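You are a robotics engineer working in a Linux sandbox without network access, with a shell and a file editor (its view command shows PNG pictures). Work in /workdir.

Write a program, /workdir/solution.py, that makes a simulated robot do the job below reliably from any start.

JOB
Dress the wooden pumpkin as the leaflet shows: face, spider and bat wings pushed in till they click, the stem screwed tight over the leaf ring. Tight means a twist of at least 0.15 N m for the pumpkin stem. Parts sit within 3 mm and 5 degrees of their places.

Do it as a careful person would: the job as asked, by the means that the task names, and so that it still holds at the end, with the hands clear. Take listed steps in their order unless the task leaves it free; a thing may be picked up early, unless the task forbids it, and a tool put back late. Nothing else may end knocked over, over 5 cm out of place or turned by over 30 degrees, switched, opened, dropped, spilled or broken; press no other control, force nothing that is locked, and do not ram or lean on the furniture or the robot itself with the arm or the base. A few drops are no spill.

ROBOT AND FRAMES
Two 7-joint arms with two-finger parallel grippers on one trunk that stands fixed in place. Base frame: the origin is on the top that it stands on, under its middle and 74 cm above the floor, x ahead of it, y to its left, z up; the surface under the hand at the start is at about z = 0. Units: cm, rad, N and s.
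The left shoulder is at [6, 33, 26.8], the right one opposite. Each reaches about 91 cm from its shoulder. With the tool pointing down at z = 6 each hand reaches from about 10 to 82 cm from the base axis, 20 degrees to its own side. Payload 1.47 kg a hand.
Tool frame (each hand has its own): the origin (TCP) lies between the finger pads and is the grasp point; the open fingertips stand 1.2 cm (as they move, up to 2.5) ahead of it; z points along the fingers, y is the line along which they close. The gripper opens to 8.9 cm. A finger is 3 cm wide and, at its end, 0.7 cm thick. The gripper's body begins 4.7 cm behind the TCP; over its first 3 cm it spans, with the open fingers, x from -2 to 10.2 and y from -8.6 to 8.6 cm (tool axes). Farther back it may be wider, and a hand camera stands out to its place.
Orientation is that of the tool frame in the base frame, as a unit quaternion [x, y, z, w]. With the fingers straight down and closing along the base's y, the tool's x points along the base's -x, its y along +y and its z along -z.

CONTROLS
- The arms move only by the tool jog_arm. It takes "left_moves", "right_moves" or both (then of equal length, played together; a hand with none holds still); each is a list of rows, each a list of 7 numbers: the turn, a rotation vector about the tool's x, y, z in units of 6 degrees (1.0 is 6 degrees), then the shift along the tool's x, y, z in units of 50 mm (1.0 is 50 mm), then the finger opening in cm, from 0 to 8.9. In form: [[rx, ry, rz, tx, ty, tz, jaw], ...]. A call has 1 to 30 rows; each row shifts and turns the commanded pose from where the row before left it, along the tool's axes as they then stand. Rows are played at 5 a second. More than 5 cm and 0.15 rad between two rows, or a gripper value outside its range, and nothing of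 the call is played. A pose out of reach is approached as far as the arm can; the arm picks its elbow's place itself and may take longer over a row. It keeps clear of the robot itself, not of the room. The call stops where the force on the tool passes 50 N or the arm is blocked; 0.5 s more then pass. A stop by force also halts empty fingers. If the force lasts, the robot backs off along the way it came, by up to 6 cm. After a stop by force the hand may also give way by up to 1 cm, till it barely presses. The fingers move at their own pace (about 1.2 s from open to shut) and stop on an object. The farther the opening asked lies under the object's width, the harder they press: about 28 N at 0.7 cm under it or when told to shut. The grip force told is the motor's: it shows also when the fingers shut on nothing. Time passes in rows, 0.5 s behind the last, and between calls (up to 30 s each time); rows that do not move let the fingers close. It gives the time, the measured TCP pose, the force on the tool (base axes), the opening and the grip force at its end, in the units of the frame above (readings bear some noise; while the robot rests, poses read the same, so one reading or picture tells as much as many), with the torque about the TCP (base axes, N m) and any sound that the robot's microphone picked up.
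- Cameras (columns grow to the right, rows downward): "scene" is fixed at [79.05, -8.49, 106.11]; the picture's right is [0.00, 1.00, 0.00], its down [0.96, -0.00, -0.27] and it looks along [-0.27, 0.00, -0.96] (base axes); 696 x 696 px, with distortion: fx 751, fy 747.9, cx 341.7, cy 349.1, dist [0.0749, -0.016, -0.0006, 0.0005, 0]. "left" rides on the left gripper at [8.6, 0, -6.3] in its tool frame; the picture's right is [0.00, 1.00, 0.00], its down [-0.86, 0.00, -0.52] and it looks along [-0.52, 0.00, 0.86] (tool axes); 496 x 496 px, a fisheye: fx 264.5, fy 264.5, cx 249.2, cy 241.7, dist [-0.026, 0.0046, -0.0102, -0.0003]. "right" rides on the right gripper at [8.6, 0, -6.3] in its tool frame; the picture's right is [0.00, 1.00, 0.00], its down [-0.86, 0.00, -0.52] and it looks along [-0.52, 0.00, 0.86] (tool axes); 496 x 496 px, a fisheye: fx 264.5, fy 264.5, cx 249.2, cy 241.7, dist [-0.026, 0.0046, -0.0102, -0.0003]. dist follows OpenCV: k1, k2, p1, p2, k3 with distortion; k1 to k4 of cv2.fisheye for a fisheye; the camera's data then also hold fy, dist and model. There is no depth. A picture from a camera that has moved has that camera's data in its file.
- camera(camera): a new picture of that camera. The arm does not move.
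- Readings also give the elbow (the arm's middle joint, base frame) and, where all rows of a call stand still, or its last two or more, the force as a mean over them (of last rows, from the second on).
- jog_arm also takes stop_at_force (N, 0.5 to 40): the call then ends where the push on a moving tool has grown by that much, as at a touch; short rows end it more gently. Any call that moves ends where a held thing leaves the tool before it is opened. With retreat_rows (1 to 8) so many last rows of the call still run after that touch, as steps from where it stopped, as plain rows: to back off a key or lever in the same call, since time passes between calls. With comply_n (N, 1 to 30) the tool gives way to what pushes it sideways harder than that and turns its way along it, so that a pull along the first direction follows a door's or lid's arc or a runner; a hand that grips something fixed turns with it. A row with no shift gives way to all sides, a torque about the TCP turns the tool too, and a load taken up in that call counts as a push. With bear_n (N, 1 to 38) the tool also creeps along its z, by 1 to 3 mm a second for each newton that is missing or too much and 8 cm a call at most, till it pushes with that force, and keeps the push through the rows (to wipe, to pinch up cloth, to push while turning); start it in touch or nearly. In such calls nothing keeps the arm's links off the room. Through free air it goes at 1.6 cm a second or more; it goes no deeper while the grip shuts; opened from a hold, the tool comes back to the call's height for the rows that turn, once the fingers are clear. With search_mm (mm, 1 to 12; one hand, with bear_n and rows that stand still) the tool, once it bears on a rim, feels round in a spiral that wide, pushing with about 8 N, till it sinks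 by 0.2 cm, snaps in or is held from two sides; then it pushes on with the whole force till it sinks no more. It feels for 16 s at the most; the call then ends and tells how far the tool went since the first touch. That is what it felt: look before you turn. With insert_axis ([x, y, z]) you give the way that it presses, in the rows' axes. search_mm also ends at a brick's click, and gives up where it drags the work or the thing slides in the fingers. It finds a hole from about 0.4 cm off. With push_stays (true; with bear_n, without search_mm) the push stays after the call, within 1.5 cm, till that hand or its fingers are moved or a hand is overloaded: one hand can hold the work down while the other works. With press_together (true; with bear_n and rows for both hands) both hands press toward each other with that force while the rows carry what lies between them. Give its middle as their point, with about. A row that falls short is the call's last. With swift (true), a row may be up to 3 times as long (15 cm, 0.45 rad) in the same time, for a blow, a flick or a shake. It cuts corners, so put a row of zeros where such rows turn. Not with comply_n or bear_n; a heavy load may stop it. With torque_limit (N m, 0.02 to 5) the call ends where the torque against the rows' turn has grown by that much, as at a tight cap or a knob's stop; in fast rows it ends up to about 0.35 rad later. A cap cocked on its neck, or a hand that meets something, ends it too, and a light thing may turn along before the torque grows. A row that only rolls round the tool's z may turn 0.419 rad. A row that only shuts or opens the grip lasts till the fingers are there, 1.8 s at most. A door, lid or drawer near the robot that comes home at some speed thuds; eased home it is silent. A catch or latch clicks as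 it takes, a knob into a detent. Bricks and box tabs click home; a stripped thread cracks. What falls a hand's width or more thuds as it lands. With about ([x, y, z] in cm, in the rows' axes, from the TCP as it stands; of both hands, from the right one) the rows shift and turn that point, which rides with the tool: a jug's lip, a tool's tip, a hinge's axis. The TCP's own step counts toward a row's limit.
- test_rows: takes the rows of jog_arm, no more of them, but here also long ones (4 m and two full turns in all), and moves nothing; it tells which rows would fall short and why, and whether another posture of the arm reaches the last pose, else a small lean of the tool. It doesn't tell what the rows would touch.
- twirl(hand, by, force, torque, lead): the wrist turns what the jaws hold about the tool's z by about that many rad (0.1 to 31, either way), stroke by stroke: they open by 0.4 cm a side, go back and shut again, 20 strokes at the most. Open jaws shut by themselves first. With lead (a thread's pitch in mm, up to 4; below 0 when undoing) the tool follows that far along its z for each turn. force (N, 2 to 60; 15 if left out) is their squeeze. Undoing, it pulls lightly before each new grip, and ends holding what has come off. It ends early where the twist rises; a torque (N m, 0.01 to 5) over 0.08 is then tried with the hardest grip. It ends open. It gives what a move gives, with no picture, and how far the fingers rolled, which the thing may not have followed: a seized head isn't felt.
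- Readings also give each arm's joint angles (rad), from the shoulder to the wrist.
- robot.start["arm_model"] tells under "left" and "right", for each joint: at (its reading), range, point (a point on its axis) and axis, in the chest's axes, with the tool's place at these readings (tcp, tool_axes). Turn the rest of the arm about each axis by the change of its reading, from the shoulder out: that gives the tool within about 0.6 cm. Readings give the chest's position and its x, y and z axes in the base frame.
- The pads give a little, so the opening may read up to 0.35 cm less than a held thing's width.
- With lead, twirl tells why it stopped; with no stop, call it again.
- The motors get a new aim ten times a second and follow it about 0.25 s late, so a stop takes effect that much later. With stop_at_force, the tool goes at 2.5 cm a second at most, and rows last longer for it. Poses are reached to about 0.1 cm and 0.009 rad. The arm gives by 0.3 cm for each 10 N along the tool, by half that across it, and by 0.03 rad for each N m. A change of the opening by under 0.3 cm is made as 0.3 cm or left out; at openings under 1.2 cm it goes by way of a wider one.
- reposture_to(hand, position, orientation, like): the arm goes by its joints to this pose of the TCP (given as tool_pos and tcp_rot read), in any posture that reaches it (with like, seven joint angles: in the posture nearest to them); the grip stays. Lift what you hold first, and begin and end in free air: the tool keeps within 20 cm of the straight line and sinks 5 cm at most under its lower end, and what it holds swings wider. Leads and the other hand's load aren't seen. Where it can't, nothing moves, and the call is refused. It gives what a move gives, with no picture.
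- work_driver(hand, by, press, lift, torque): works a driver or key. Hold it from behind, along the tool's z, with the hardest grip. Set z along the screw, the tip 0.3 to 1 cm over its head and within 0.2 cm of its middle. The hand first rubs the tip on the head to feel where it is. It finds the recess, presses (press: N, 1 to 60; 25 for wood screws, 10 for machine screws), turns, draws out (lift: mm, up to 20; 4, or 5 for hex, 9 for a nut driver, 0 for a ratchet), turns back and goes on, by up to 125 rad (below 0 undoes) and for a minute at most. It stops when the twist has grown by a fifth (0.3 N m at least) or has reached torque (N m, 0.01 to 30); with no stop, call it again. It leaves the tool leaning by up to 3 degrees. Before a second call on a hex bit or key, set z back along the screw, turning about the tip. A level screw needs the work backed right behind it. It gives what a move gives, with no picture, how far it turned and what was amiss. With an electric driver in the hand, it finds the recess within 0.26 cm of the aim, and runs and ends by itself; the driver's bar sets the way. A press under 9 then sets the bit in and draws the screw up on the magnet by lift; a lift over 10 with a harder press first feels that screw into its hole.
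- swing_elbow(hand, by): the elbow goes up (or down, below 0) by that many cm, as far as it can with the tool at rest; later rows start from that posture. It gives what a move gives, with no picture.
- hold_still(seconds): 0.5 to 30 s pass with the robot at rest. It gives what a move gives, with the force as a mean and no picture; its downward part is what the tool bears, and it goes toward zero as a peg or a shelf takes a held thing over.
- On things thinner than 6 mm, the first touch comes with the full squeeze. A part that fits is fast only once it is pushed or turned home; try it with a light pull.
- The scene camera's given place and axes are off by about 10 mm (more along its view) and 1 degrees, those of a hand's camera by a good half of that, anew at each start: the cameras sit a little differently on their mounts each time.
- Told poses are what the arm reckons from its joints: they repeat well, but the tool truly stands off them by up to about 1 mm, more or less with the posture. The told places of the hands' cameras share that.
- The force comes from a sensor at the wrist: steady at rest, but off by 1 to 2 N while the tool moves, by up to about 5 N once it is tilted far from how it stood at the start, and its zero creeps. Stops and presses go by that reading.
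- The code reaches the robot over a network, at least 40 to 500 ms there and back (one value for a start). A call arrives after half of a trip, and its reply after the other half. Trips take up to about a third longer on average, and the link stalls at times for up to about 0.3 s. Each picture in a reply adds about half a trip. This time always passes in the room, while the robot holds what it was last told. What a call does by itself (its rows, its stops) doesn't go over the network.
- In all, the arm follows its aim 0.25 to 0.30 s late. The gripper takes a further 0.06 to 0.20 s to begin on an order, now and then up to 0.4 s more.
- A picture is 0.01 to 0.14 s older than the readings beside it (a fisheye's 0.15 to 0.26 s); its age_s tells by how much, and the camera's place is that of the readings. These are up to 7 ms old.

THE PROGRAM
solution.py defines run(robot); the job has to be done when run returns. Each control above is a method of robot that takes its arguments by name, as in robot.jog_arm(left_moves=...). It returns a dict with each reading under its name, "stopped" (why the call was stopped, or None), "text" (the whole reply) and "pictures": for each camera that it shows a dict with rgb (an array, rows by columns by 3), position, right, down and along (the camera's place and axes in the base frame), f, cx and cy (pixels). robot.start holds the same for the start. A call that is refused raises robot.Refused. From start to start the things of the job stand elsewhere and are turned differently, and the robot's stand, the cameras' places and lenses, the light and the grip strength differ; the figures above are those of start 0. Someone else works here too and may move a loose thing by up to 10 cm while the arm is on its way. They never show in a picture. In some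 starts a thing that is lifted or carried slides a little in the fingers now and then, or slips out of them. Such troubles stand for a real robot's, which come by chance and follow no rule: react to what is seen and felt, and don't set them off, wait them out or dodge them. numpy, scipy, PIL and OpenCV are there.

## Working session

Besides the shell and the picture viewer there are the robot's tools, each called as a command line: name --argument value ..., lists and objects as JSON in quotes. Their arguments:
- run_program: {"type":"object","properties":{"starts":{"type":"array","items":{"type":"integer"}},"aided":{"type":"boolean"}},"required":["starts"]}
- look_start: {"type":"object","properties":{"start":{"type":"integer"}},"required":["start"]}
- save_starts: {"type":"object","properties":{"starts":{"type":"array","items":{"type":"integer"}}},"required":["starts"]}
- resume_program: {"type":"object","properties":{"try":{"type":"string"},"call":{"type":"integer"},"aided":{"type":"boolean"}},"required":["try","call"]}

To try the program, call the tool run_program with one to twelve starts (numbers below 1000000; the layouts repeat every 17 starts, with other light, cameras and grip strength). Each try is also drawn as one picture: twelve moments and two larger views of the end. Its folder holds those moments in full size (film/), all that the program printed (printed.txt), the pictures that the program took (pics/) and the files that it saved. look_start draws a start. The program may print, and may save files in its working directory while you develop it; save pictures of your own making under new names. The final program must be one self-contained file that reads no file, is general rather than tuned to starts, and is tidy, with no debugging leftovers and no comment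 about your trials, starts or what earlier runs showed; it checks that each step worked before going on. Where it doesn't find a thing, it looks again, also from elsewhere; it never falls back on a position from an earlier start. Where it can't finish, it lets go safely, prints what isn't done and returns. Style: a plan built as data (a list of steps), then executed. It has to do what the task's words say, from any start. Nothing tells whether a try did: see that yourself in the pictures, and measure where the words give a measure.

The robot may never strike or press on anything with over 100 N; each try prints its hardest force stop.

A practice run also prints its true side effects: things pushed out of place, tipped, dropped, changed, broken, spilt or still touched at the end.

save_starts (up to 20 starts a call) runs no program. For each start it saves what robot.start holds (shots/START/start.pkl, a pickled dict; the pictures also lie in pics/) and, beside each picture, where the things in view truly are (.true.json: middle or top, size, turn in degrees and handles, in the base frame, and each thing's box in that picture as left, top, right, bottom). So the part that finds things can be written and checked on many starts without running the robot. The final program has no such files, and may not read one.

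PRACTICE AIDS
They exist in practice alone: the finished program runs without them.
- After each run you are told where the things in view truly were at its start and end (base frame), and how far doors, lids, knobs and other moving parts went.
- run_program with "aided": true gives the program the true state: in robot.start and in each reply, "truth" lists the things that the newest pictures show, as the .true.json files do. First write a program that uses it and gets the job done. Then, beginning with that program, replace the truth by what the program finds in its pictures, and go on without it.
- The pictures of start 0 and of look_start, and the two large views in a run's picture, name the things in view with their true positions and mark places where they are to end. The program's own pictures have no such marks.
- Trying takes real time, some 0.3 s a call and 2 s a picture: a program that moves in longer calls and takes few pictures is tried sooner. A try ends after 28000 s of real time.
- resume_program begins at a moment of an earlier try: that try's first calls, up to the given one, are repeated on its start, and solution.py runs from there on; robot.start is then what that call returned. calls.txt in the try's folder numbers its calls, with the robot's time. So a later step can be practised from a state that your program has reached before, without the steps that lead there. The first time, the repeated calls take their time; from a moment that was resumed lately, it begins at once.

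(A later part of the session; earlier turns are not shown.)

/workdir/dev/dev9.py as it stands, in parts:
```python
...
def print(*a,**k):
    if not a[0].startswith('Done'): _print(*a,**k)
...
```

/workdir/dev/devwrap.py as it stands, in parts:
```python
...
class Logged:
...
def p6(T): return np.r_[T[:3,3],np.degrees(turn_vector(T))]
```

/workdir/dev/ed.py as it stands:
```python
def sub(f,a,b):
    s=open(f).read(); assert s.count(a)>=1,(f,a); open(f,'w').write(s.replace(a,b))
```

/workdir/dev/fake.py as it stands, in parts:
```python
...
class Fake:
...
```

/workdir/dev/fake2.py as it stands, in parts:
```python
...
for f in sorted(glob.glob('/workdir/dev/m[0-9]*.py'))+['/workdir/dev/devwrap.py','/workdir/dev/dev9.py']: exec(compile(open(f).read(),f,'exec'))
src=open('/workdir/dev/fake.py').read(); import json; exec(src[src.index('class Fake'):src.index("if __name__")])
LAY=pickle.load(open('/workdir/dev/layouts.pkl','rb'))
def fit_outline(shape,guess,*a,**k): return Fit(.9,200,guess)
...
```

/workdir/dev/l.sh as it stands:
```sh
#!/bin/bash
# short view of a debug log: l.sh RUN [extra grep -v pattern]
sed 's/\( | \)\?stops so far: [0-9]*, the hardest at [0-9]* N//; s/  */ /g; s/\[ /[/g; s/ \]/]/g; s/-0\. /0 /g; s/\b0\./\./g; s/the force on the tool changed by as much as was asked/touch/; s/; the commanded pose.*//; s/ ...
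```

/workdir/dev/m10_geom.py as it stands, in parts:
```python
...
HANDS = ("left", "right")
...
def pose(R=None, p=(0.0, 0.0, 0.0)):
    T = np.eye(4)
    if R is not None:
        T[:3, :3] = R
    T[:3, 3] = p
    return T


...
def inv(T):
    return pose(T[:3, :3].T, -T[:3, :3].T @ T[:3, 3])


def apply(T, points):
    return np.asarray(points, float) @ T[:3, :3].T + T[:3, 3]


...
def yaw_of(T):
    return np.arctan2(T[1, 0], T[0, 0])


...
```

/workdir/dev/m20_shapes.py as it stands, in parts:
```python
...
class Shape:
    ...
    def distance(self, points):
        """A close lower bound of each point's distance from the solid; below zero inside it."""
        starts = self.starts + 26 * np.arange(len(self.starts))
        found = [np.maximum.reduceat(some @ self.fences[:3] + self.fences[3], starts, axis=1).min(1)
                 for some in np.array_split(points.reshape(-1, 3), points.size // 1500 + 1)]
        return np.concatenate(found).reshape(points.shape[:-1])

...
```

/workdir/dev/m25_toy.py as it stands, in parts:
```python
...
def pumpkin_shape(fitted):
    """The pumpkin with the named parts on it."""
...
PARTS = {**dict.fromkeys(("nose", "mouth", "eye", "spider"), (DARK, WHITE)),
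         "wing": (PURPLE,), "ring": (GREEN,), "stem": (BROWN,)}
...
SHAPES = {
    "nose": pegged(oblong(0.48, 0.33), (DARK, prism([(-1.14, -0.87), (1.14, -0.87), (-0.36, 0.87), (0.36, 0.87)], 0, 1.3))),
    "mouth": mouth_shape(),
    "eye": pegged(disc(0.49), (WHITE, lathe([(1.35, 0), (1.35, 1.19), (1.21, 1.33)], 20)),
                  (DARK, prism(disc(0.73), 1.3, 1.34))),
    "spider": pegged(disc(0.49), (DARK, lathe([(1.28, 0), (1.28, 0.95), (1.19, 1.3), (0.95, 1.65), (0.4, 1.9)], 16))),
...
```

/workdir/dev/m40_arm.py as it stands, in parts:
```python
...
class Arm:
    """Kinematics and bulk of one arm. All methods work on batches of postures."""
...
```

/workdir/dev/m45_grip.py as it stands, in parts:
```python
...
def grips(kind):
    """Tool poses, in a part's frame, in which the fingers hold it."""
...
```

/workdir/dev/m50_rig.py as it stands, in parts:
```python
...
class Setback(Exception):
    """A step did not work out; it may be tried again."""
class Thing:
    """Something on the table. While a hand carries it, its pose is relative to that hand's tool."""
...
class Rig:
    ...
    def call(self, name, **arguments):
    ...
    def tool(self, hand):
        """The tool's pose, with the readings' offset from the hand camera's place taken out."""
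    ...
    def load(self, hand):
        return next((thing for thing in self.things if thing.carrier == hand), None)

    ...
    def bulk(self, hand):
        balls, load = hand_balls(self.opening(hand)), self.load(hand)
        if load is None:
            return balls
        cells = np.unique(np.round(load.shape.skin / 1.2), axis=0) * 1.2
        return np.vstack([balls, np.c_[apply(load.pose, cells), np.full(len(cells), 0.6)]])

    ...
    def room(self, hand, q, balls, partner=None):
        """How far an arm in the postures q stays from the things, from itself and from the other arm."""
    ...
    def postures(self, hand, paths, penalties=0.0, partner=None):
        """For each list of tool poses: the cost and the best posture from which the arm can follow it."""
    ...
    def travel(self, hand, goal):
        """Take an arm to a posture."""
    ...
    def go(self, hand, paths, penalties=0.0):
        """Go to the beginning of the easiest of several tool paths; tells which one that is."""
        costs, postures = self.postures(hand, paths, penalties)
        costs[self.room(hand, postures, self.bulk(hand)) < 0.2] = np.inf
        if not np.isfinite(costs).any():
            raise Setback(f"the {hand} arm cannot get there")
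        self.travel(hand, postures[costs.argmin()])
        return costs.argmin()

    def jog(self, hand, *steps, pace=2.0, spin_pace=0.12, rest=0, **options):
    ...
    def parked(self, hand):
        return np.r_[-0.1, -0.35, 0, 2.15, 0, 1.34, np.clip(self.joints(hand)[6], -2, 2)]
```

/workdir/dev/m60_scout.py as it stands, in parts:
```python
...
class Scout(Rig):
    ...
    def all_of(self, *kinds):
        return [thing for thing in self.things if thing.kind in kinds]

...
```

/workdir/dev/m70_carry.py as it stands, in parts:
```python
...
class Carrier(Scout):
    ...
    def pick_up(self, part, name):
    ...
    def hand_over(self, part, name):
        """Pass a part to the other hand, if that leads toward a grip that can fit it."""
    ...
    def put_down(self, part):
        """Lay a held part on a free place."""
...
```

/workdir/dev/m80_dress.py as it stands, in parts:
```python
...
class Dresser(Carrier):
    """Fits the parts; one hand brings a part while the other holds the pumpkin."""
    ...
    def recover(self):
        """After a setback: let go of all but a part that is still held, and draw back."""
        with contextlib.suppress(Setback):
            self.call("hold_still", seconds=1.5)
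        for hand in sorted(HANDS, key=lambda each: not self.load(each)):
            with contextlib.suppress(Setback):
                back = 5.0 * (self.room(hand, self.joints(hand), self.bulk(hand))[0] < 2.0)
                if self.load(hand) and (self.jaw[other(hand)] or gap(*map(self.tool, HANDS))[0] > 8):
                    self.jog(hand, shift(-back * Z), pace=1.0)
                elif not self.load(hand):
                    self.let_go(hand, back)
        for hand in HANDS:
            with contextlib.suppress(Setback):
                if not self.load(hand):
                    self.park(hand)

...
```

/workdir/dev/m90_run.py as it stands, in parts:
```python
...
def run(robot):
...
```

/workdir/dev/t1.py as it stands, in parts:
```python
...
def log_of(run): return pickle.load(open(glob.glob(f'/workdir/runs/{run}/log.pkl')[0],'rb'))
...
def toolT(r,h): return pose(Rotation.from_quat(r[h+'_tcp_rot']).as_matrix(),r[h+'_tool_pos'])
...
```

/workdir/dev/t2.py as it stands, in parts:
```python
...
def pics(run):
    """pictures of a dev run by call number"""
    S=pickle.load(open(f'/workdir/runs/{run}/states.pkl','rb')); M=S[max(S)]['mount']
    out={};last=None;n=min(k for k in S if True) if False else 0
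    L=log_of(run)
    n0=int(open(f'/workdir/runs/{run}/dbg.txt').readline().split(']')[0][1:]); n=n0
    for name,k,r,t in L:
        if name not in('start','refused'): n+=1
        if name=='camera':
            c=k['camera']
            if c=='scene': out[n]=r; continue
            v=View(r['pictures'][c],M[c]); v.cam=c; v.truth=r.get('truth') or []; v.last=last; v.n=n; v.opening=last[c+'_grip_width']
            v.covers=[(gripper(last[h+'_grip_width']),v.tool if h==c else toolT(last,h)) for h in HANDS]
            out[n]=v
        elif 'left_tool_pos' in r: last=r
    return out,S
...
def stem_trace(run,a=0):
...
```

```bash
cd /workdir/dev; cat > t3.py <<'E'
"""a Dresser on the kinematic stand-in, from a saved state"""
import resource
src=open('/workdir/dev/fake2.py').read(); exec(src[:src.index("\nif __name__")])
def dbg(*a): _print(*[('%.2f'%x if isinstance(x,float) else x) for x in a])
def mem(): return resource.getrusage(resource.RUSAGE_SELF).ru_maxrss//1024
def dresser(run,call):
    global ROBOT
    S=pickle.load(open(f'/workdir/runs/{run}/states.pkl','rb')); s=S[max(k for k in S if k<=call)]
    ROBOT=Logged(Fake(int(run.split('start')[1])%17)); d=Dresser(ROBOT)
    d.fitted=s['fitted']; d.mount=s['mount']; d.things=[]
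    for kind,T,c in s['things']:
        t=Thing(kind,pumpkin_shape(d.fitted) if kind=='pumpkin' else SHAPES[kind],T); t.carrier=c; d.things.append(t)
    for h in HANDS: ROBOT.r.q[h]=d.parked(h)
    d.call('hold_still'); return d
E
cat > a50.py <<'E'
exec(open('t3.py').read())
d=dresser('022_start28',630); _print(mem())
sp=d.all_of('spider')[0]; _print(sp.pose); sp.pose[:2,3]=(25.2,-28.1)
t=time.time(); d.pick_up(sp,'spider'); _print(mem(),time.time()-t,len(grips('spider')))
t=time.time(); _print(d.hand_over(sp,'spider')); _print(mem(),time.time()-t)
t=time.time(); _print(len(sp.shape.rests)); d.put_down(sp); _print(mem(),time.time()-t)
for k in PARTS: _print(k,len(SHAPES[k].rests),len(grips(k)))
E
python a50.py
```

```text
123
[[ -0.46  -0.25   0.85  31.64]
 [  0.43   0.77   0.46 -28.87]
 [ -0.78   0.58  -0.24   1.42]
 [  0.     0.     0.     1.  ]]
identify spider
identify spider spider 1.00/0.90 104
ways spider 0 99.0 12 5.0 19 10.5
pick right 8.11 5.05 fit False pass True 0.98 2.38 [ 0.75 -0.43  0.5 ] lean 17 Traceback (most recent call last):
  File "/workdir/dev/a50.py", line 4, in <module>
    t=time.time(); d.pick_up(sp,'spider'); _print(mem(),time.time()-t,len(grips('spider')))
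                   ~~~~~~~~~^^^^^^^^^^^^^
  File "/workdir/dev/m70_carry.py", line 76, in pick_up
    self.go(hand, paths[[best]], plans[which][best])
    ~~~~~~~^^^^^^^^^^^^^^^^^^^^^^^^^^^^^^^^^^^^^^^^^
  File "/workdir/dev/m50_rig.py", line 221, in go
    raise Setback(f"the {hand} arm cannot get there")
Setback: the right arm cannot get there
```

```bash
cd /workdir/dev; cat > a50.py <<'E'
exec(open('t3.py').read())
d=dresser('022_start28',630); _print(mem())
for k in PARTS: _print(k,len(SHAPES[k].rests),len(grips(k)),mem())
sp=d.all_of('spider')[0]
g=grips('spider'); g=g[g.width>3.4]; g=g[np.argmin(g.cost+10*np.linalg.norm(g.tool[:,:3,2]-(-.87,.5,0),axis=1))]
sp.carrier='left'; sp.pose=inv(g.tool); ROBOT.r.w['left']=3.5; d.jaw['left']=0; d.call('hold_still')
t=time.time(); _print(d.hand_over(sp,'spider')); _print(mem(),time.time()-t)
t=time.time(); _print(len(sp.shape.rests)); d.put_down(sp); _print(mem(),time.time()-t)
E
python a50.py; ls -la ../runs/022_start2[3578]/log.pkl; tail -qn1 ../runs/022_start*/printed.txt
```

```text
123
nose 8 12372 127
mouth 11 15040 130
eye 42 39936 147
spider 66 39504 153
wing 7 4712 153
ring 84 28992 155
stem 22 55776 174
False
176 0.42667078971862793
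66
632 1.5842010974884033
-rw-r--r-- 1 agent agent 163077682 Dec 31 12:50 ../runs/022_start23/log.pkl
-rw-r--r-- 1 agent agent 175110973 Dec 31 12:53 ../runs/022_start25/log.pkl
-rw-r--r-- 1 agent agent 144305395 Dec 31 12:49 ../runs/022_start27/log.pkl
real 2980 s, in calls 2693 s, pictures 179
real 3588 s, in calls 3264 s, pictures 220
real 3291 s, in calls 2986 s, pictures 171
real 3190 s, in calls 2878 s, pictures 182
real 3446 s, in calls 2984 s, pictures 213
real 2976 s, in calls 2656 s, pictures 184
real 3684 s, in calls 3280 s, pictures 229
real 4137 s, in calls 3768 s, pictures 211
real 3456 s, in calls 3135 s, pictures 188
Setback: the spider is not where it was.
real 494 s, in calls 276 s, pictures 36
real 3699 s, in calls 3394 s, pictures 193
```

```bash
cd /workdir/dev; python - <<'E'
from ed import sub
sub('m50_rig.py','''        costs[self.room(hand, postures, self.bulk(hand)) < 0.2] = np.inf
        if not np.isfinite(costs).any():
            raise Setback(f"the {hand} arm cannot get there")
        self.travel(hand, postures[costs.argmin()])
        return costs.argmin()
''','''        for best in np.argsort(costs)[:np.isfinite(costs).sum()]:
            if self.room(hand, postures[best], self.bulk(hand))[0] > 0.2:
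                self.travel(hand, postures[best])
                return best
        raise Setback(f"the {hand} arm cannot get there")
''')
E
W=165 ./l.sh 022_start25 'follow\|identify\|eased' | sed -n '/===== 7/,$p'
```

```text
[470] ===== 7 push_in spider t 912 real 1911
[477] ways spider 0 99.0 0 99.0 9 12.9
[477] pick right 13.25 13.06 fit False pass False 3.50 4.90 [-.97 .26 .] lean 16 ERR [-.08 -.01 -.01] tilt 90/90 yaw -14/-109
[484] grasp right 3.50 3.49
[486] load spider .59 197.05 1 [.04 0 .4] ERR [-.02 .02 .06] tilt 89/90 yaw 27/12
[496] ways spider 0 99.0 8 4.5 40 10.0
[496] pick right 4.56 4.49 fit False pass True .98 2.38 [-.97 .26 .] lean 6 ERR [0 .07 .01] tilt 90/90 yaw 156/156
[503] grasp right .98 .97
[505] load spider .68 57.17 1 [-.05 . 1.61] ERR [.01 .08 .17] tilt 92/90 yaw 168/157
[505] meeting 3.53 [47. -14. 15.] [.4 -.57 -.72] [-.13 .76 -.64]
[507] <reposture_to> stopped (right hand): the held thing left the tool
[507] SETBACK the spider has slipped out attempt push_in fetch hand_over travel call lose
[532] survey leaflet [22. 1.] bin [35. 48.] pumpkin [46. .] board [52. 23.] board [52. -27.] spider [54. -23.] wing [45. -31.] wing [44. 29.]
[537] ways spider 0 99.0 8 4.5 39 10.0
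[537] pick right 4.60 4.55 fit False pass True .98 2.38 [.26 -.97 .] lean 7 ERR [-.07 . .04] tilt 90/90 yaw -67/-67
[544] grasp right .98 .97
[546] load spider .68 58.48 1 [-.05 .01 -.38] ERR [-.09 .05 .07] tilt 90/90 yaw -67/-67
[546] meeting 3.25 [47. -14. 15.] [. -.7 -.72] [-.26 .69 -.68]
[551] load spider .57 140.67 1 [-.03 .02 .67] ERR [. .07 .02] tilt 45/44 yaw -180/179
[554] load spider .51 170.38 1 [-.01 0 -.53] ERR [. .06 .03] tilt 44/44 yaw -180/179
[556] grasp left 2.58 2.60
[560] load spider .82 237.85 1 [.04 .11 -3.52] ERR [.12 .18 .02] tilt 42/44 yaw -176/179
[562] load spider .84 152.36 1 [.03 -.02 .66] ERR [.13 .18 .05] tilt 43/44 yaw 177/179
[567] pumpkin .63 790.22 3 [.06 -.04 .24] ERR [.12 .04 -.2] yaw -3.4/-3
[569] grasp right 2.70 2.60
[576] load spider .81 148.82 1 [.03 -.01 -.64] ERR [.15 .22 .06] tilt 38/40 yaw 165/159
[576] pumpkin .63 983.53 3 [.19 -.1 -2.87] ERR [.18 .13 -.05] yaw 30.0/30
[579] load spider .76 189.54 1 [.05 -.05 .17] ERR [.11 .26 .1] tilt 38/39 yaw 162/163
[579] pumpkin .62 2199.96 3 [-.02 . .02] ERR [.16 .13 -.05] yaw 30.0/30
[582] load spider .79 164.75 1 [-.04 .04 .03] ERR [.17 .13 .04] tilt 38/40 yaw 162/163
[582] pumpkin .60 3448.83 3 [.01 .04 .03] ERR [.15 .16 -.06] yaw 30.0/30
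[584] <jog_arm> stopped in row 7 (left hand): touch
[584] slide 1.47 [.9 -.4 .]
[585] <jog_arm> the left tool went since the first touch: [-.33, -.84, -1.1] | heard: snap | stopped in row 10 (left hand): sank
[585] searched [.01 .03 .07 -.35 .7 -.09] [1.03 2.32 3.47]
[590] in spider True ERR [.21 .12 -.04] tilt 38/38 yaw 162/163
[592] ===== 8 push_in left wing t 1135 real 2359
[598] ways wing 4 -.5 0 99.0 17 6.1
[598] pick left .51 .15 fit True pass False 1.20 2.60 [. -.26 -.97] lean 15 ERR [.14 .07 .01] tilt 0/0 yaw 90/90
[606] grasp left 1.20 1.20
[608] load wing .76 191.86 1 [-.18 -.24 -.81] ERR [.21 .04 .16] tilt 1/0 yaw 90/90
[613] pumpkin .75 906.21 3 [-.15 .03 -.03] ERR [0 .11 -.1] yaw 30.0/30
[615] grasp right 2.70 2.75
[621] load wing .70 262.50 1 [-.04 .07 1.18] ERR [.12 .08 -.05] tilt 64/64 yaw 165/165
[621] pumpkin .08 1261.97 7 [.04 0 1.68] ERR [-.14 . .01] yaw 76.8/14
[621] SETBACK the pumpkin is not where it was attempt push_in line_up check_pumpkin lose
[625] <jog_arm> stopped in row 3 (right hand): the held thing left the tool
[639] load wing .69 204.77 1 [-.03 -.01 .47] ERR [.11 .04 .09] tilt 14/15 yaw 143/142
[644] pumpkin .66 606.04 3 [.07 -.04 -.16] ERR [.08 .03 -.09] yaw 14.4/15
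[646] grasp right 2.70 2.79
[653] load wing .68 212.99 1 [. -.01 .44] ERR [.16 .09 -.07] tilt 64/66 yaw 165/165
[653] pumpkin .18 795.18 7 [-.03 .09 -11.73] ERR [-.11 .15 .07] yaw 63.3/141
[656] load wing .69 189.62 1 [-.02 -.06 .13] ERR [.2 .1 .07] tilt 65/66 yaw 153/153
[656] pumpkin .15 1798.23 7 [.08 -.16 19.82] ERR [.07 .12 -.03] yaw 83.1/141
[659] load wing .72 210.56 1 [.06 .09 -1.42] ERR [.13 .13 -.06] tilt 67/67 yaw 173/173
[659] pumpkin .18 2382.04 7 [.08 .03 -16.85] ERR [.05 .24 -.22] yaw 66.3/141
[661] slide .01 [-.3 2.7 .8]
[679] load wing .72 204.10 1 [-.07 -.09 .38] ERR [.2 .11 .05] tilt 65/65 yaw 156/156
[688] grasp left 1.20 .00
[688] SETBACK the wing has fallen out of its hole attempt push_in press_home lose
[693] <jog_arm> stopped in row 4 (right hand): the held thing left the tool
[701] ways wing 4 -.5 0 99.0 17 6.1
[701] pick right .44 .15 fit True pass False 1.20 2.60 [. -.26 -.97] lean 15 ERR [-.06 .07 -.01] tilt 0/0 yaw 90/90
[708] grasp right 1.20 1.20
[710] load wing .81 244.44 1 [.16 .12 -7.02] ERR [-.07 .03 -.04] tilt 7/1 yaw 89/90
[715] pumpkin .13 1136.08 7 [-.09 -.23 12.26] ERR [.22 .13 .09] yaw 78.5/140
[715] SETBACK the pumpkin is not where it was attempt push_in hold_pumpkin check_pumpkin lose
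[745] survey leaflet [22. 1.] bin [35. 48.] pumpkin [46. .] board [52. 23.] board [52. -27.] wing [49. 9.] wing [54. -28.]
[751] ways wing 0 99.0 0 99.0 0 99.0
[755] <jog_arm> stopped in row 8 (left hand): touch
[758] dragged [2.83 -2.83 .] ERR [.59 -.27 -.02] tilt 89/90 yaw -154/108
[758] SETBACK the fingers had no room round the wing attempt push_in fetch pick_up
[768] ways wing 0 99.0 0 99.0 0 99.0
[772] <jog_arm> stopped in row 8 (left hand): touch
[775] dragged [3.7 -1.53 .] ERR [.27 .01 -.02] tilt 89/90 yaw -155/108
[775] SETBACK the fingers had no room round the wing attempt push_in fetch pick_up
[780] ===== 9 empty_hands t 1536 real 3684
[780] ===== 10 park left t 1536 real 3684
[780] ===== 11 park right t 1536 real 3684
```

```bash
cd /workdir/dev; cat > a51.py <<'E'
from t2 import *
run='022_start25'
stem_trace(run,400)
n=0
for name,k,r,t in log_of(run):
    if name not in('start','refused'): n+=1
    if (613<=n<=620 or 644<=n<=652 or 568<=n<=575) and 'left_tool_pos' in r:
        T=toolT(r,'right'); print(n,name,len(k.get('right_moves',[])),'t%.1f'%r['clock'],T[:3,3],'yaw %.0f'%np.degrees(yaw_of(T)),'j7 %.2f'%r['right_joint angles'][6],r['right_grip_width'],r['right_grasp_force'],r['right_contact_force'],r['right_moment'])
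E
python a51.py
```

```text
022_start25 460: rel 354 (p -3, z 15.6) | 467: rel 228 (p -3, z 14.9) | 575: rel 228 (p 30, z 14.9) | 620: rel 274 (p 14, z 14.9) | 631: rel 274 (p 15, z 14.9) | 652: rel 227 (p 141, z 14.9) | 699: rel 227 (p 140, z 14.9)
568 jog_arm 3 t1085.8 [45.96  0.34 15.82] yaw -161 j7 -2.77 4.64 0.0 [0.3, -0.5, 0.8] [0.06, 0.05, 0.0]
569 jog_arm 1 t1087.3 [45.97  0.39 15.86] yaw -161 j7 -2.77 2.6 28.2 [0.2, 1.1, 1.5] [0.17, 0.0, 0.01]
570 jog_arm 3 t1088.9 [46.03  0.35 16.84] yaw -161 j7 -2.77 2.44 27.7 [0.0, -0.6, -7.6] [0.04, 0.04, -0.01]
571 jog_arm 30 t1095.6 [45.98  0.3  16.92] yaw -3 j7 0.70 2.44 27.9 [-0.3, -1.1, -5.8] [0.11, -0.07, -0.03]
572 jog_arm 18 t1099.8 [45.97  0.37 16.93] yaw -125 j7 2.77 2.44 27.6 [-0.6, -0.1, -2.9] [0.02, -0.09, -0.03]
573 jog_arm 4 t1101.3 [46.21  0.58 17.  ] yaw -125 j7 2.76 2.44 27.3 [-6.2, -3.8, 19.2] [-0.1, 0.12, 0.05]
574 jog_arm 30 t1108.0 [46.03  0.49 15.66] yaw -125 j7 2.76 2.65 28.3 [0.4, 0.0, 24.9] [-0.09, 0.25, 0.0]
614 jog_arm 3 t1174.0 [45.92  0.45 15.9 ] yaw -50 j7 1.58 4.68 0.1 [-0.4, -0.6, 0.3] [0.08, -0.06, 0.0]
615 jog_arm 1 t1175.7 [45.96  0.45 15.89] yaw -50 j7 1.58 2.75 27.9 [-2.2, -2.2, 1.3] [0.06, 0.03, 0.01]
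616 jog_arm 3 t1177.3 [45.91  0.4  16.57] yaw -50 j7 1.58 2.48 27.8 [0.3, -0.4, -7.0] [0.11, -0.01, -0.01]
617 jog_arm 9 t1180.1 [45.97  0.44 16.71] yaw -5 j7 0.81 2.44 27.9 [-0.1, -0.5, -5.8] [0.08, -0.03, -0.03]
618 jog_arm 3 t1181.8 [46.13  0.62 16.76] yaw -5 j7 0.81 2.44 28.1 [-5.1, -4.6, 13.6] [-0.14, 0.14, 0.0]
619 jog_arm 30 t1188.7 [46.21  0.43 15.61] yaw -5 j7 0.81 2.65 28.2 [0.3, -1.1, 35.8] [0.16, 0.04, 0.0]
645 jog_arm 3 t1240.7 [45.9   0.36 15.86] yaw -165 j7 -2.65 4.72 0.0 [-0.1, -0.6, 0.4] [0.08, 0.0, -0.01]
646 jog_arm 1 t1242.5 [45.9   0.4  15.86] yaw -165 j7 -2.65 2.79 27.6 [-0.5, 0.8, 0.8] [0.09, -0.03, -0.01]
647 jog_arm 3 t1244.1 [45.85  0.32 16.56] yaw -165 j7 -2.65 2.52 28.3 [-0.4, -0.8, -7.3] [0.04, -0.01, -0.02]
648 jog_arm 30 t1251.0 [45.91  0.38 16.88] yaw -5 j7 0.78 2.44 27.7 [-0.5, -0.4, 0.8] [0.03, -0.03, 0.06]
649 jog_arm 15 t1255.0 [45.91  0.36 16.9 ] yaw -105 j7 2.48 2.44 27.8 [-0.4, -1.0, 3.5] [0.18, 0.1, 0.11]
650 jog_arm 4 t1256.7 [45.93  0.53 16.53] yaw -105 j7 2.47 2.48 27.7 [-5.5, -3.7, 18.0] [0.0, 0.15, 0.02]
651 jog_arm 30 t1263.6 [45.98  0.67 15.61] yaw -105 j7 2.48 2.65 28.3 [0.0, 0.3, 35.4] [0.07, -0.04, -0.11]
```

```bash
cd /workdir/dev; cat > a52.py <<'E'
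from t2 import *
for s in (17,18,21,22,23,24,26,27,30): stem_trace('022_start%d'%s)
E
python a52.py; for s in 17 18 21 22 23 24 26 27 30; do echo -n "$s: "; sed -n '/===== 7/,$p' ../runs/022_start$s/dbg.txt | grep 'grasp.* 2.70' | awk '{printf "%s %s  ", $1,$5}'; echo; grep twirl ../runs/022_start$s/dbg.txt | sed 's/<twirl> fingers rolled://; s/| strokes//; s/| stopped: the twist at the wrist rose to the torque asked for/T/; s/  */ /g' | cut -c1-50| tr '\n' ' '; echo; done
```

```text
022_start17 398: rel 62 (p 4, z 15.6) | 405: rel 290 (p 4, z 14.9) | 452: rel 290 (p 28, z 14.9) | 498: rel 294 (p -101, z 14.9) | 541: rel 289 (p -103, z 14.9) | 544: rel 288 (p -103, z 14.9) | 574: rel 288 (p -102, z 14.9) | 586: rel 286 (p -102, z 14.9)
022_start18 457: rel 198 (p 5, z 15.6) | 464: rel 75 (p 5, z 14.9) | 512: rel 76 (p 12, z 14.9) | 572: rel 77 (p 12, z 14.9) | 594: rel 80 (p 16, z 14.9) | 617: rel 76 (p -73, z 14.9) | 694: rel 75 (p -73, z 14.9) | 723: rel 75 (p -72, z 14.9) | 735: rel 72 (p -72, z 14.9)
022_start21 424: rel 345 (p 24, z 15.6) | 431: rel 215 (p 24, z 14.9) | 478: rel 214 (p -102, z 14.9) | 500: rel 215 (p -102, z 14.9) | 525: rel 215 (p 63, z 14.9) | 579: rel 213 (p -95, z 14.9) | 614: rel 214 (p -96, z 14.9) | 619: rel 210 (p -96, z 14.9)
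022_start22 415: rel 33 (p 11, z 15.6) | 422: rel 269 (p 11, z 14.9) | 452: rel 272 (p -90, z 14.9) | 475: rel 272 (p -93, z 14.9) | 495: rel 268 (p -94, z 14.9) | 513: rel 268 (p -101, z 14.9) | 522: rel 267 (p -103, z 14.9) | 544: rel 267 (p -104, z 14.9) | 564: rel 267 (p -111, z 14.9) | 592: rel 267 (p -110, z 14.9) | 599: rel 266 (p -110, z 14.9) | 604: rel 263 (p -110, z 14.9)
022_start23 516: rel 256 (p 12, z 15.6) | 523: rel 118 (p 12, z 14.9) | 572: rel 119 (p 80, z 14.9) | 599: rel 119 (p 81, z 14.9) | 620: rel 119 (p 80, z 14.9) | 644: rel 117 (p -104, z 14.9) | 673: rel 117 (p -106, z 14.9) | 693: rel 122 (p -104, z 14.9) | 723: rel 122 (p -103, z 14.9) | 735: rel 117 (p -104, z 14.9)
022_start24 417: rel 18 (p 14, z 15.6) | 424: rel 254 (p 14, z 14.9) | 497: rel 254 (p 13, z 14.9) | 520: rel 255 (p 10, z 14.9) | 543: rel 273 (p -65, z 14.9) | 577: rel 272 (p -65, z 14.9) | 602: rel 254 (p 135, z 14.9) | 605: rel 253 (p 135, z 14.9) | 632: rel 254 (p 135, z 14.9) | 643: rel 254 (p 94, z 14.9) | 655: rel 252 (p 93, z 14.9)
022_start26 467: rel 273 (p -6, z 15.6) | 474: rel 138 (p -5, z 14.9) | 538: rel 141 (p -153, z 14.9) | 560: rel 141 (p -154, z 14.9) | 588: rel 141 (p -83, z 14.9) | 621: rel 142 (p -83, z 14.9) | 644: rel 140 (p 72, z 14.9) | 686: rel 139 (p 72, z 14.9)
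022_start27 471: rel 33 (p -4, z 15.6) | 478: rel 260 (p -4, z 14.9) | 527: rel 260 (p -132, z 14.9) | 575: rel 259 (p -66, z 14.9) | 662: rel 256 (p -66, z 14.9)
022_start30 484: rel 43 (p -3, z 15.6) | 491: rel 268 (p -3, z 14.9) | 557: rel 269 (p 85, z 14.9) | 602: rel 282 (p -115, z 14.9) | 631: rel 280 (p -117, z 14.9) | 683: rel 281 (p -114, z 14.9) | 694: rel 285 (p -90, z 14.9) | 706: rel 265 (p -90, z 14.9)
17: [447] 2.67  [493] 2.73  [539] 2.73  
[401] 6.283 : 4 [402] 6.283 : 4 [403] 2.915 : 4 T [584] 0.297 : 2 T 
18: [507] 2.80  [570] 2.75  [612] 2.65  [692] 2.80  
[460] 6.283 : 4 [461] 6.283 : 4 [462] 1.955 : 4 T [733] 0.367 : 2 T 
21: [473] 2.64  [520] 2.85  [574] 2.85  
[427] 6.283 : 4 [428] 6.283 : 4 [429] 2.566 : 4 T [617] 0.017 : 2 T 
22: [447] 2.81  [493] 2.75  [520] 2.65  [562] 2.72  
[418] 6.283 : 4 [419] 6.283 : 4 [420] 2.304 : 4 T [602] 0.017 : 2 T 
23: [566] 2.62  [597] 2.62  [639] 2.82  [691] 2.75  
[519] <twirl> hardest press of base, trunk or arm  [520] <twirl> hardest press of base, trunk or arm  [521] <twirl> hardest press of base, trunk or arm  [733] <twirl> hardest press of base, trunk or arm  
24: [495] 2.76  [538] 2.80  [597] 2.76  [634] 2.65  
[420] 6.283 : 4 [421] 6.283 : 4 [422] 1.885 : 3 T [653] 0.017 : 2 T 
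26: [533] 2.81  [582] 2.71  [639] 2.81  
[470] 6.283 : 4 [471] 6.283 : 4 [472] 2.67 : 4 T [684] 0.017 : 2 T 
27: [522] 2.61  [569] 2.79  [624] 2.64  
[474] 6.283 : 4 [475] 6.283 : 4 [476] 2.339 : 4 T [660] 0.175 : 2 T 
30: [551] 2.71  [597] 2.77  [650] 2.84  [685] 2.84  
[487] 6.283 : 4 [488] 6.283 : 4 [489] 2.531 : 4 T [704] 0.349 : 2 T 
```

```bash
cd /workdir/dev; cat ../runs/022_start*/dbg.txt | grep '\] pumpkin' | python -c "
import sys,re,numpy as np
rows=[]
for l in sys.stdin:
    m=re.search(r'pumpkin ([\d.]+) ([\d.]+) (\d+) .*yaw (-?[\d.]+)/(-?\d+)',l)
    if m: s,L,n,a,b=map(float,m.groups()); rows.append((s,L,n,(a-b+180)%360-180))
r=np.array(rows); print(len(r))
for lo,hi in zip(np.arange(0,.9,.1),np.arange(.1,1,.1)):
    k=(r[:,0]>=lo)&(r[:,0]<hi)
    if k.any(): print('%.1f'%lo,k.sum(),np.round(np.sort(np.abs(r[k,3]))[::-1][:8],1))
"
```

```text
469
0.0 1 [62.8]
0.1 4 [77.7 74.7 61.5 57.9]
0.3 2 [0.5 0.2]
0.4 63 [0.7 0.7 0.7 0.6 0.6 0.6 0.6 0.5]
0.5 74 [1.1 1.  1.  0.8 0.7 0.7 0.7 0.6]
0.6 217 [0.8 0.7 0.7 0.7 0.7 0.7 0.7 0.7]
0.7 88 [0.8 0.7 0.6 0.6 0.6 0.5 0.5 0.5]
0.8 3 [0.3 0.2 0.1]
```

```bash
cd /workdir/dev
W=190 ./l.sh 022_start23 'follow\|identify\|eased\|] load\|pull' | sed 's/hardest press of base, trunk or arm/HP/' | awk '!/HP/ || c++<6' | sed -n '1,/===== 5/p' | tail -50
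```

```text
[233] pumpkin .71 591.55 3 [-.03 -.02 -.01] ERR [.09 -.11 -.04] yaw 20.6/21
[235] grasp left 1.00 .96
[238] pumpkin .79 457.28 3 [-.05 -.12 1.6] ERR [.19 -.16 -.01] yaw 22.2/22
[241] pumpkin .78 990.03 3 [.02 -.02 -.02] ERR [.21 -.18 -.] yaw 22.2/22
[244] pumpkin .75 1537.34 3 [.01 .02 .02] ERR [.21 -.17 .] yaw 22.2/22
[246] slide .18 [-.8 -4.9 2.4]
[257] in mouth True ERR [.18 -.21 .06] tilt 58/58 yaw 22/22
[260] ===== 2 push_in left eye t 458 real 959
[267] ways eye 0 99.0 0 99.0 31 8.5
[267] pick left 8.62 8.55 fit False pass False 2.66 4.06 [-.97 -.26 .] lean 6 ERR [.01 . -.02] tilt 91/94 yaw -179/8
[274] grasp left 2.66 2.69
[276] meeting 1.70 [47. -14. 15.] [. .92 -.39] [. -.39 -.92]
[287] grasp right .98 .99
[293] meeting 2.00 [47. -14. 15.] [. -1. .] [-.25 .93 -.25]
[303] grasp left 2.66 2.62
[319] ways eye 40 .8 0 99.0 40 7.9
[319] pick left .82 .79 fit True pass False 2.66 4.06 [. 0 -1.] lean 0 ERR [.02 -.08 .11] tilt 0/0 yaw -24/-171
[326] grasp left 2.66 2.59
[333] pumpkin .73 574.79 3 [-.1 .02 -.03] ERR [.11 -.06 .] yaw 22.2/22
[335] grasp right 1.00 .96
[341] pumpkin .83 912.82 3 [.42 -.3 -8.46] ERR [.06 -.08 -.01] yaw 156.3/156
[344] pumpkin .77 1978.52 3 [0 -.05 .] ERR [.09 -.05 .] yaw 156.3/156
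[347] pumpkin .74 3026.67 3 [. -.02 .01] ERR [.09 -.03 .01] yaw 156.3/156
[349] slide .19 [-.2 1.1 -.1]
[365] in left eye True ERR [.06 -.02 .11] tilt 58/58 yaw 19/-104
[367] ===== 3 push_in right eye t 620 real 1258
[374] ways eye 40 .8 0 99.0 40 8.3
[374] pick right .86 .79 fit True pass False 2.66 4.06 [. 0 -1.] lean 0 ERR [.14 -.17 .13] tilt 0/0 yaw 7/90
[381] grasp right 2.66 2.59
[389] pumpkin .65 584.72 3 [-.05 .08 .15] ERR [.03 -.09 -.03] yaw 156.5/156
[391] grasp left 1.00 .96
[397] pumpkin .70 1112.11 3 [.11 -.21 11.23] ERR [.22 -.09 -.04] yaw 11.4/12
[400] pumpkin .69 2411.15 3 [.01 -.04 -.04] ERR [.22 -.14 -.] yaw 11.4/12
[403] pumpkin .69 3728.80 3 [0 -.01 -.02] ERR [.22 -.16 .] yaw 11.4/12
[405] slide 1.53 [-.3 -.7 -.3]
[406] searched [-.05 .05 .22 -.58 -.05 .27] [-1.44 -4.88 2.61]
[423] in right eye True ERR [.21 -.16 .06] tilt 58/58 yaw 11/90
[425] ===== 4 lay_on leaf ring t 707 real 1447
[432] ways ring 40 1.6 0 99.0 40 10.1
[432] pick left 1.59 1.55 fit True pass False 5.64 7.04 [. . -1.] lean 0 ERR [.06 -.14 .01] tilt 0/0 yaw 160/101
[439] grasp left 5.64 5.31
[444] steady mouth [. -.26 -.97] [0 -.97 .26] .80 5.58 1.42
[445] pumpkin .70 753.84 3 [-.05 .04 .32] ERR [.2 -.12 .05] yaw 11.7/11
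[447] pumpkin .61 1649.51 3 [.02 -.01 -.13] ERR [.21 -.14 .1] yaw 11.5/11
[449] grasp right 5.58 5.60
[452] pumpkin .48 1178.86 7 [-.11 .02 .26] ERR [.1 -.13 .01] yaw 11.8/12
[455] pumpkin .48 2376.59 7 [-.01 .02 -.04] ERR [.1 -.12 .02] yaw 11.8/12
[458] pumpkin .48 3499.09 7 [.02 .01 -.05] ERR [.11 -.12 .04] yaw 11.7/12
[460] slide .02 [-.7 1.3 2.]
[464] ===== 5 start_thread stem t 773 real 1558
```

```bash
cd /workdir/dev; W=230 ./l.sh 022_start23 'follow\|identify\|eased\|pull' | sed 's/hardest press of base, trunk or arm/HP/' | grep -n 'HP\|SETBACK\|survey\|stopped (' | awk '!/HP/ || /stopped \(/ || c++<3' | head -30; W=200 ./l.sh 022_start23 | sed -n '/^\[303\]/,/^\[319\]/p'
```

```text
4:[20] survey leaflet [23. -8.] bin [35. 48.] pumpkin [57. -3.] board [52. 21.] board [52. -27.] nose [58. -32.] mouth [59. 38.] eye [60. -23.] eye [52. 35.] spider [44. -8.] wing [42. 25.] wing [45. -32.] ring [54. 17.] stem [45. 1
11:[41] SETBACK the pumpkin was not between the fingers attempt push_in hold_pumpkin lose
52:[169] <reposture_to> the right upper arm leant on something, up to 57 N | HP so far: 56 N | stopped (right hand): the arm was blocked (upper arm on something outside)
53:[169] SETBACK the right arm was stopped on its way attempt push_in stand_by go travel
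54:[170] <hold_still> the right upper arm leant on something, up to 45 N | HP so far: 56 N
55:[171] <jog_arm> the right upper arm leant on something, up to 40 N | HP so far: 56 N
56:[172] <jog_arm> the right upper arm leant on something, up to 40 N | HP so far: 56 N
58:[174] <reposture_to> the right upper arm leant on something, up to 58 N | HP so far: 57 N | stopped (right hand): the arm was blocked (upper arm on something outside)
59:[174] SETBACK the right arm was stopped on its way attempt push_in stand_by go travel
64:[179] <reposture_to> the right upper arm leant on something, up to 58 N | HP so far: 58 N | stopped (right hand): the arm was blocked (upper arm on something outside)
65:[179] SETBACK the right arm was stopped on its way attempt push_in stand_by go travel
86:[207] survey leaflet [23. -11.] bin [35. 48.] pumpkin [61. -7.] board [52. -27.] board [52. 21.] mouth [56. -32.] eye [52. 35.] eye [60. -23.] spider [44. -8.] wing [45. -32.] wing [42. 25.] ring [54. 17.] stem [45. 15.]
101:[223] <reposture_to> the right upper arm leant on something, up to 56 N | HP so far: 58 N | stopped (right hand): the arm was blocked (upper arm on something outside)
102:[223] SETBACK the right arm was stopped on its way attempt push_in stand_by go travel
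472:[583] SETBACK the spider does not go in attempt push_in slide_on make_sure_in
[303] <jog_arm> hardest press of base, trunk or arm so far: 58 N
[303] grasp left 2.66 2.62
[304] <jog_arm> hardest press of base, trunk or arm so far: 58 N
[305] <jog_arm> hardest press of base, trunk or arm so far: 58 N
[307] load eye .47 410.50 27 [-.03 -.21 .5] ERR [.19 .23 -.01] tilt 94/94 yaw -178/12
[308] <reposture_to> hardest press of base, trunk or arm so far: 58 N
[309] load eye .26 251.54 27 [.1 -.13 -1.11] ERR [.1 .36 -.01] tilt 94/94 yaw -177/12
[310] <reposture_to> hardest press of base, trunk or arm so far: 58 N
[311] <reposture_to> hardest press of base, trunk or arm so far: 58 N
[312] <jog_arm> hardest press of base, trunk or arm so far: 58 N
[313] <jog_arm> hardest press of base, trunk or arm so far: 58 N
[314] <jog_arm> hardest press of base, trunk or arm so far: 58 N
[315] <jog_arm> hardest press of base, trunk or arm so far: 58 N
[316] <reposture_to> hardest press of base, trunk or arm so far: 58 N
[318] <reposture_to> hardest press of base, trunk or arm so far: 58 N
[319] identify eye eye 3.84/.90 0 eye .00/.32 61 eye .00/.32 90 eye .00/.33 89
```

```bash
cd /workdir/dev; cat > a53.py <<'E'
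from t2 import *
run='022_start23'
L=log_of(run); st=L[0][2]
chest = pose(np.array(st["chest axes"]).T, st["chest position"]); arm=Arm(st['arm_model']['right'],chest)
S=pickle.load(open(f'/workdir/runs/{run}/states.pkl','rb'))
for k,s in list(S.items())[1:4]: print(k,[(p6(T)) for kind,T,c in s['things'] if kind=='leaflet'])
n=0; lf=None
for name,k,r,t in L:
    if name not in('start','refused'): n+=1
    for t in r.get('truth') or []:
        if 'leaflet' in t['name'] and (t['centre'],t['yaw'])!=lf: lf=(t['centre'],t['yaw']); print(n,t['name'],lf,t['size'])
    if n in (168,169,170,174,179,222,223) and 'right_joint angles' in r: print(n,r['right_joint angles'],r['right_elbow'],r['right_tool_pos'],np.round(k.get('like',[0]),2))
print(arm.shoulder, arm.points[:3],arm.axes[:3])
LAY=pickle.load(open('layouts.pkl','rb'))
for s,l in LAY.items():
    T=[T for k,T in l if k=='leaflet'][0]; P=[T for k,T in l if k=='pumpkin'][0]
    print(s,p6(T)[[0,1,5]],'shoulder dist',SHAPES['leaflet'].distance(apply(inv(T),[(6,33,26.8),(6,-33,26.8)])),'pumpkin',P[:2,3])
E
python a53.py
```

```text
134 [array([22.99, -8.43,  0.12, -0.14, -0.25, 88.22])]
260 [array([ 23.46, -10.63,   0.08,  -0.51,  -0.31,  91.29])]
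367 [array([ 23.46, -10.63,   0.08,  -0.51,  -0.31,  91.29])]
0 pumpkin leaflet ([23.1, -8.4, 13.3], 88.0) [42.0, 19.3, 26.5]
108 pumpkin leaflet ([23.1, -8.5, 13.3], 88.0) [42.0, 19.3, 26.5]
112 pumpkin leaflet ([23.2, -8.5, 13.3], 89.0) [42.0, 19.3, 26.5]
131 pumpkin leaflet ([23.0, -8.8, 13.4], 90.0) [42.0, 19.3, 26.5]
133 pumpkin leaflet ([23.0, -8.8, 13.3], 90.0) [42.0, 19.3, 26.5]
135 pumpkin leaflet ([23.0, -8.9, 13.3], 90.0) [42.0, 19.3, 26.5]
168 [0.175, 0.237, 0.005, 1.876, 1.997, 1.532, 0.065] [17.78, -30.92, 54.0] [58.9, -0.79, 47.22] [ 0.21  0.24 -0.04  1.88  2.    1.54  0.07]
169 pumpkin leaflet ([23.3, -9.2, 13.6], 89.0) [42.0, 19.3, 26.5]
169 [-0.208, 1.011, 0.176, 1.019, 0.747, 1.621, -2.135] [33.2, -37.8, 38.0] [67.22, -20.68, 13.57] [-0.22  1.08  0.18  0.95  0.72  1.66 -2.17]
170 pumpkin leaflet ([23.3, -9.3, 13.5], 89.0) [42.0, 19.3, 26.5]
170 [-0.208, 1.005, 0.175, 1.021, 0.747, 1.621, -2.133] [33.1, -37.79, 38.1] [67.23, -20.68, 13.81] [0]
174 pumpkin leaflet ([23.4, -9.3, 13.4], 89.0) [42.0, 19.3, 26.5]
174 [-0.208, 1.033, 0.157, 0.983, 0.745, 1.646, -2.166] [33.42, -37.88, 37.4] [67.31, -21.51, 13.19] [-0.2   1.07  0.12  0.95  0.76  1.68 -2.2 ]
175 pumpkin leaflet ([23.4, -9.4, 13.4], 89.0) [42.0, 19.3, 26.5]
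176 pumpkin leaflet ([23.4, -9.4, 13.3], 89.0) [42.0, 19.3, 26.5]
179 [-0.208, 1.037, 0.159, 0.979, 0.742, 1.646, -2.178] [33.4, -38.02, 37.2] [67.3, -21.61, 13.0] [-0.19  1.07  0.12  0.95  0.77  1.68 -2.2 ]
183 pumpkin leaflet ([23.6, -10.6, 13.3], 91.0) [42.0, 19.3, 26.5]
223 pumpkin leaflet ([23.9, -10.5, 13.3], 92.0) [42.0, 19.3, 26.5]
223 [-0.262, 0.96, 0.171, 1.105, 0.721, 1.625, -2.203] [32.31, -39.09, 39.28] [65.76, -24.0, 13.19] [-0.2   1.05  0.14  0.98  0.74  1.65 -2.18]
228 pumpkin leaflet ([23.9, -10.2, 13.3], 92.0) [42.0, 19.3, 26.5]
231 pumpkin leaflet ([24.0, -10.1, 13.3], 92.0) [42.0, 19.3, 26.5]
239 pumpkin leaflet ([24.1, -9.9, 13.3], 92.0) [42.0, 19.3, 26.5]
240 pumpkin leaflet ([24.1, -9.8, 13.3], 92.0) [42.0, 19.3, 26.5]
242 pumpkin leaflet ([24.2, -9.7, 13.3], 92.0) [42.0, 19.3, 26.5]
243 pumpkin leaflet ([24.2, -9.8, 13.3], 92.0) [42.0, 19.3, 26.5]
256 pumpkin leaflet ([24.2, -10.0, 13.3], 93.0) [42.0, 19.3, 26.5]
261 pumpkin leaflet ([24.2, -10.0, 13.3], 94.0) [42.0, 19.3, 26.5]
[  6.   -32.99  26.79] [[  6.   -32.99  26.79]
 [  6.   -32.99  26.79]
 [ -1.5  -56.    43.31]] [[ 0.    0.    1.  ]
 [-0.95  0.31  0.  ]
 [-0.26 -0.79  0.56]]
17 [22.81 -4.59 90.16] shoulder dist [16.81 10.34] pumpkin [52.68 -3.55]
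18 [24.01 -3.49 89.91] shoulder dist [16.87 11.85] pumpkin [48.65 -0.7 ]
19 [23.11  0.89 82.54] shoulder dist [14.06 14.91] pumpkin [57.44  7.44]
20 [22.42  3.97 84.85] shoulder dist [11.06 17.3 ] pumpkin [53.9   1.58]
21 [23.    1.79 82.46] shoulder dist [13.47 15.66] pumpkin [46.75 10.27]
22 [20.67 -0.19 80.08] shoulder dist [13.88 13.89] pumpkin [55.59  6.31]
23 [22.99 -8.41 88.23] shoulder dist [20.03  7.5 ] pumpkin [56.57 -3.5 ]
24 [23.79 -3.21 90.69] shoulder dist [16.36 12.06] pumpkin [49.08 -4.31]
25 [21.57  0.51 92.83] shoulder dist [12.19 13.57] pumpkin [45.76  0.03]
26 [21.29  3.24 77.22] shoulder dist [11.83 17.76] pumpkin [57.07 -2.74]
27 [22.58  2.58 79.51] shoulder dist [12.76 17.05] pumpkin [55.19  7.72]
28 [18.94 -2.77 87.64] shoulder dist [14.16  9.78] pumpkin [48.04  2.94]
29 [20.86 -5.94 88.09] shoulder dist [17.38  7.66] pumpkin [49.05  3.14]
30 [19.79 -7.45 91.25] shoulder dist [19.73  6.32] pumpkin [49.65 -0.13]
31 [23.18 -4.03 95.53] shoulder dist [17.53 11.5 ] pumpkin [52.63  9.08]
32 [25.31  4.66 87.51] shoulder dist [12.21 17.95] pumpkin [56.21  8.88]
33 [22.23  2.45 90.77] shoulder dist [11.19 14.96] pumpkin [54.36 10.26]
```

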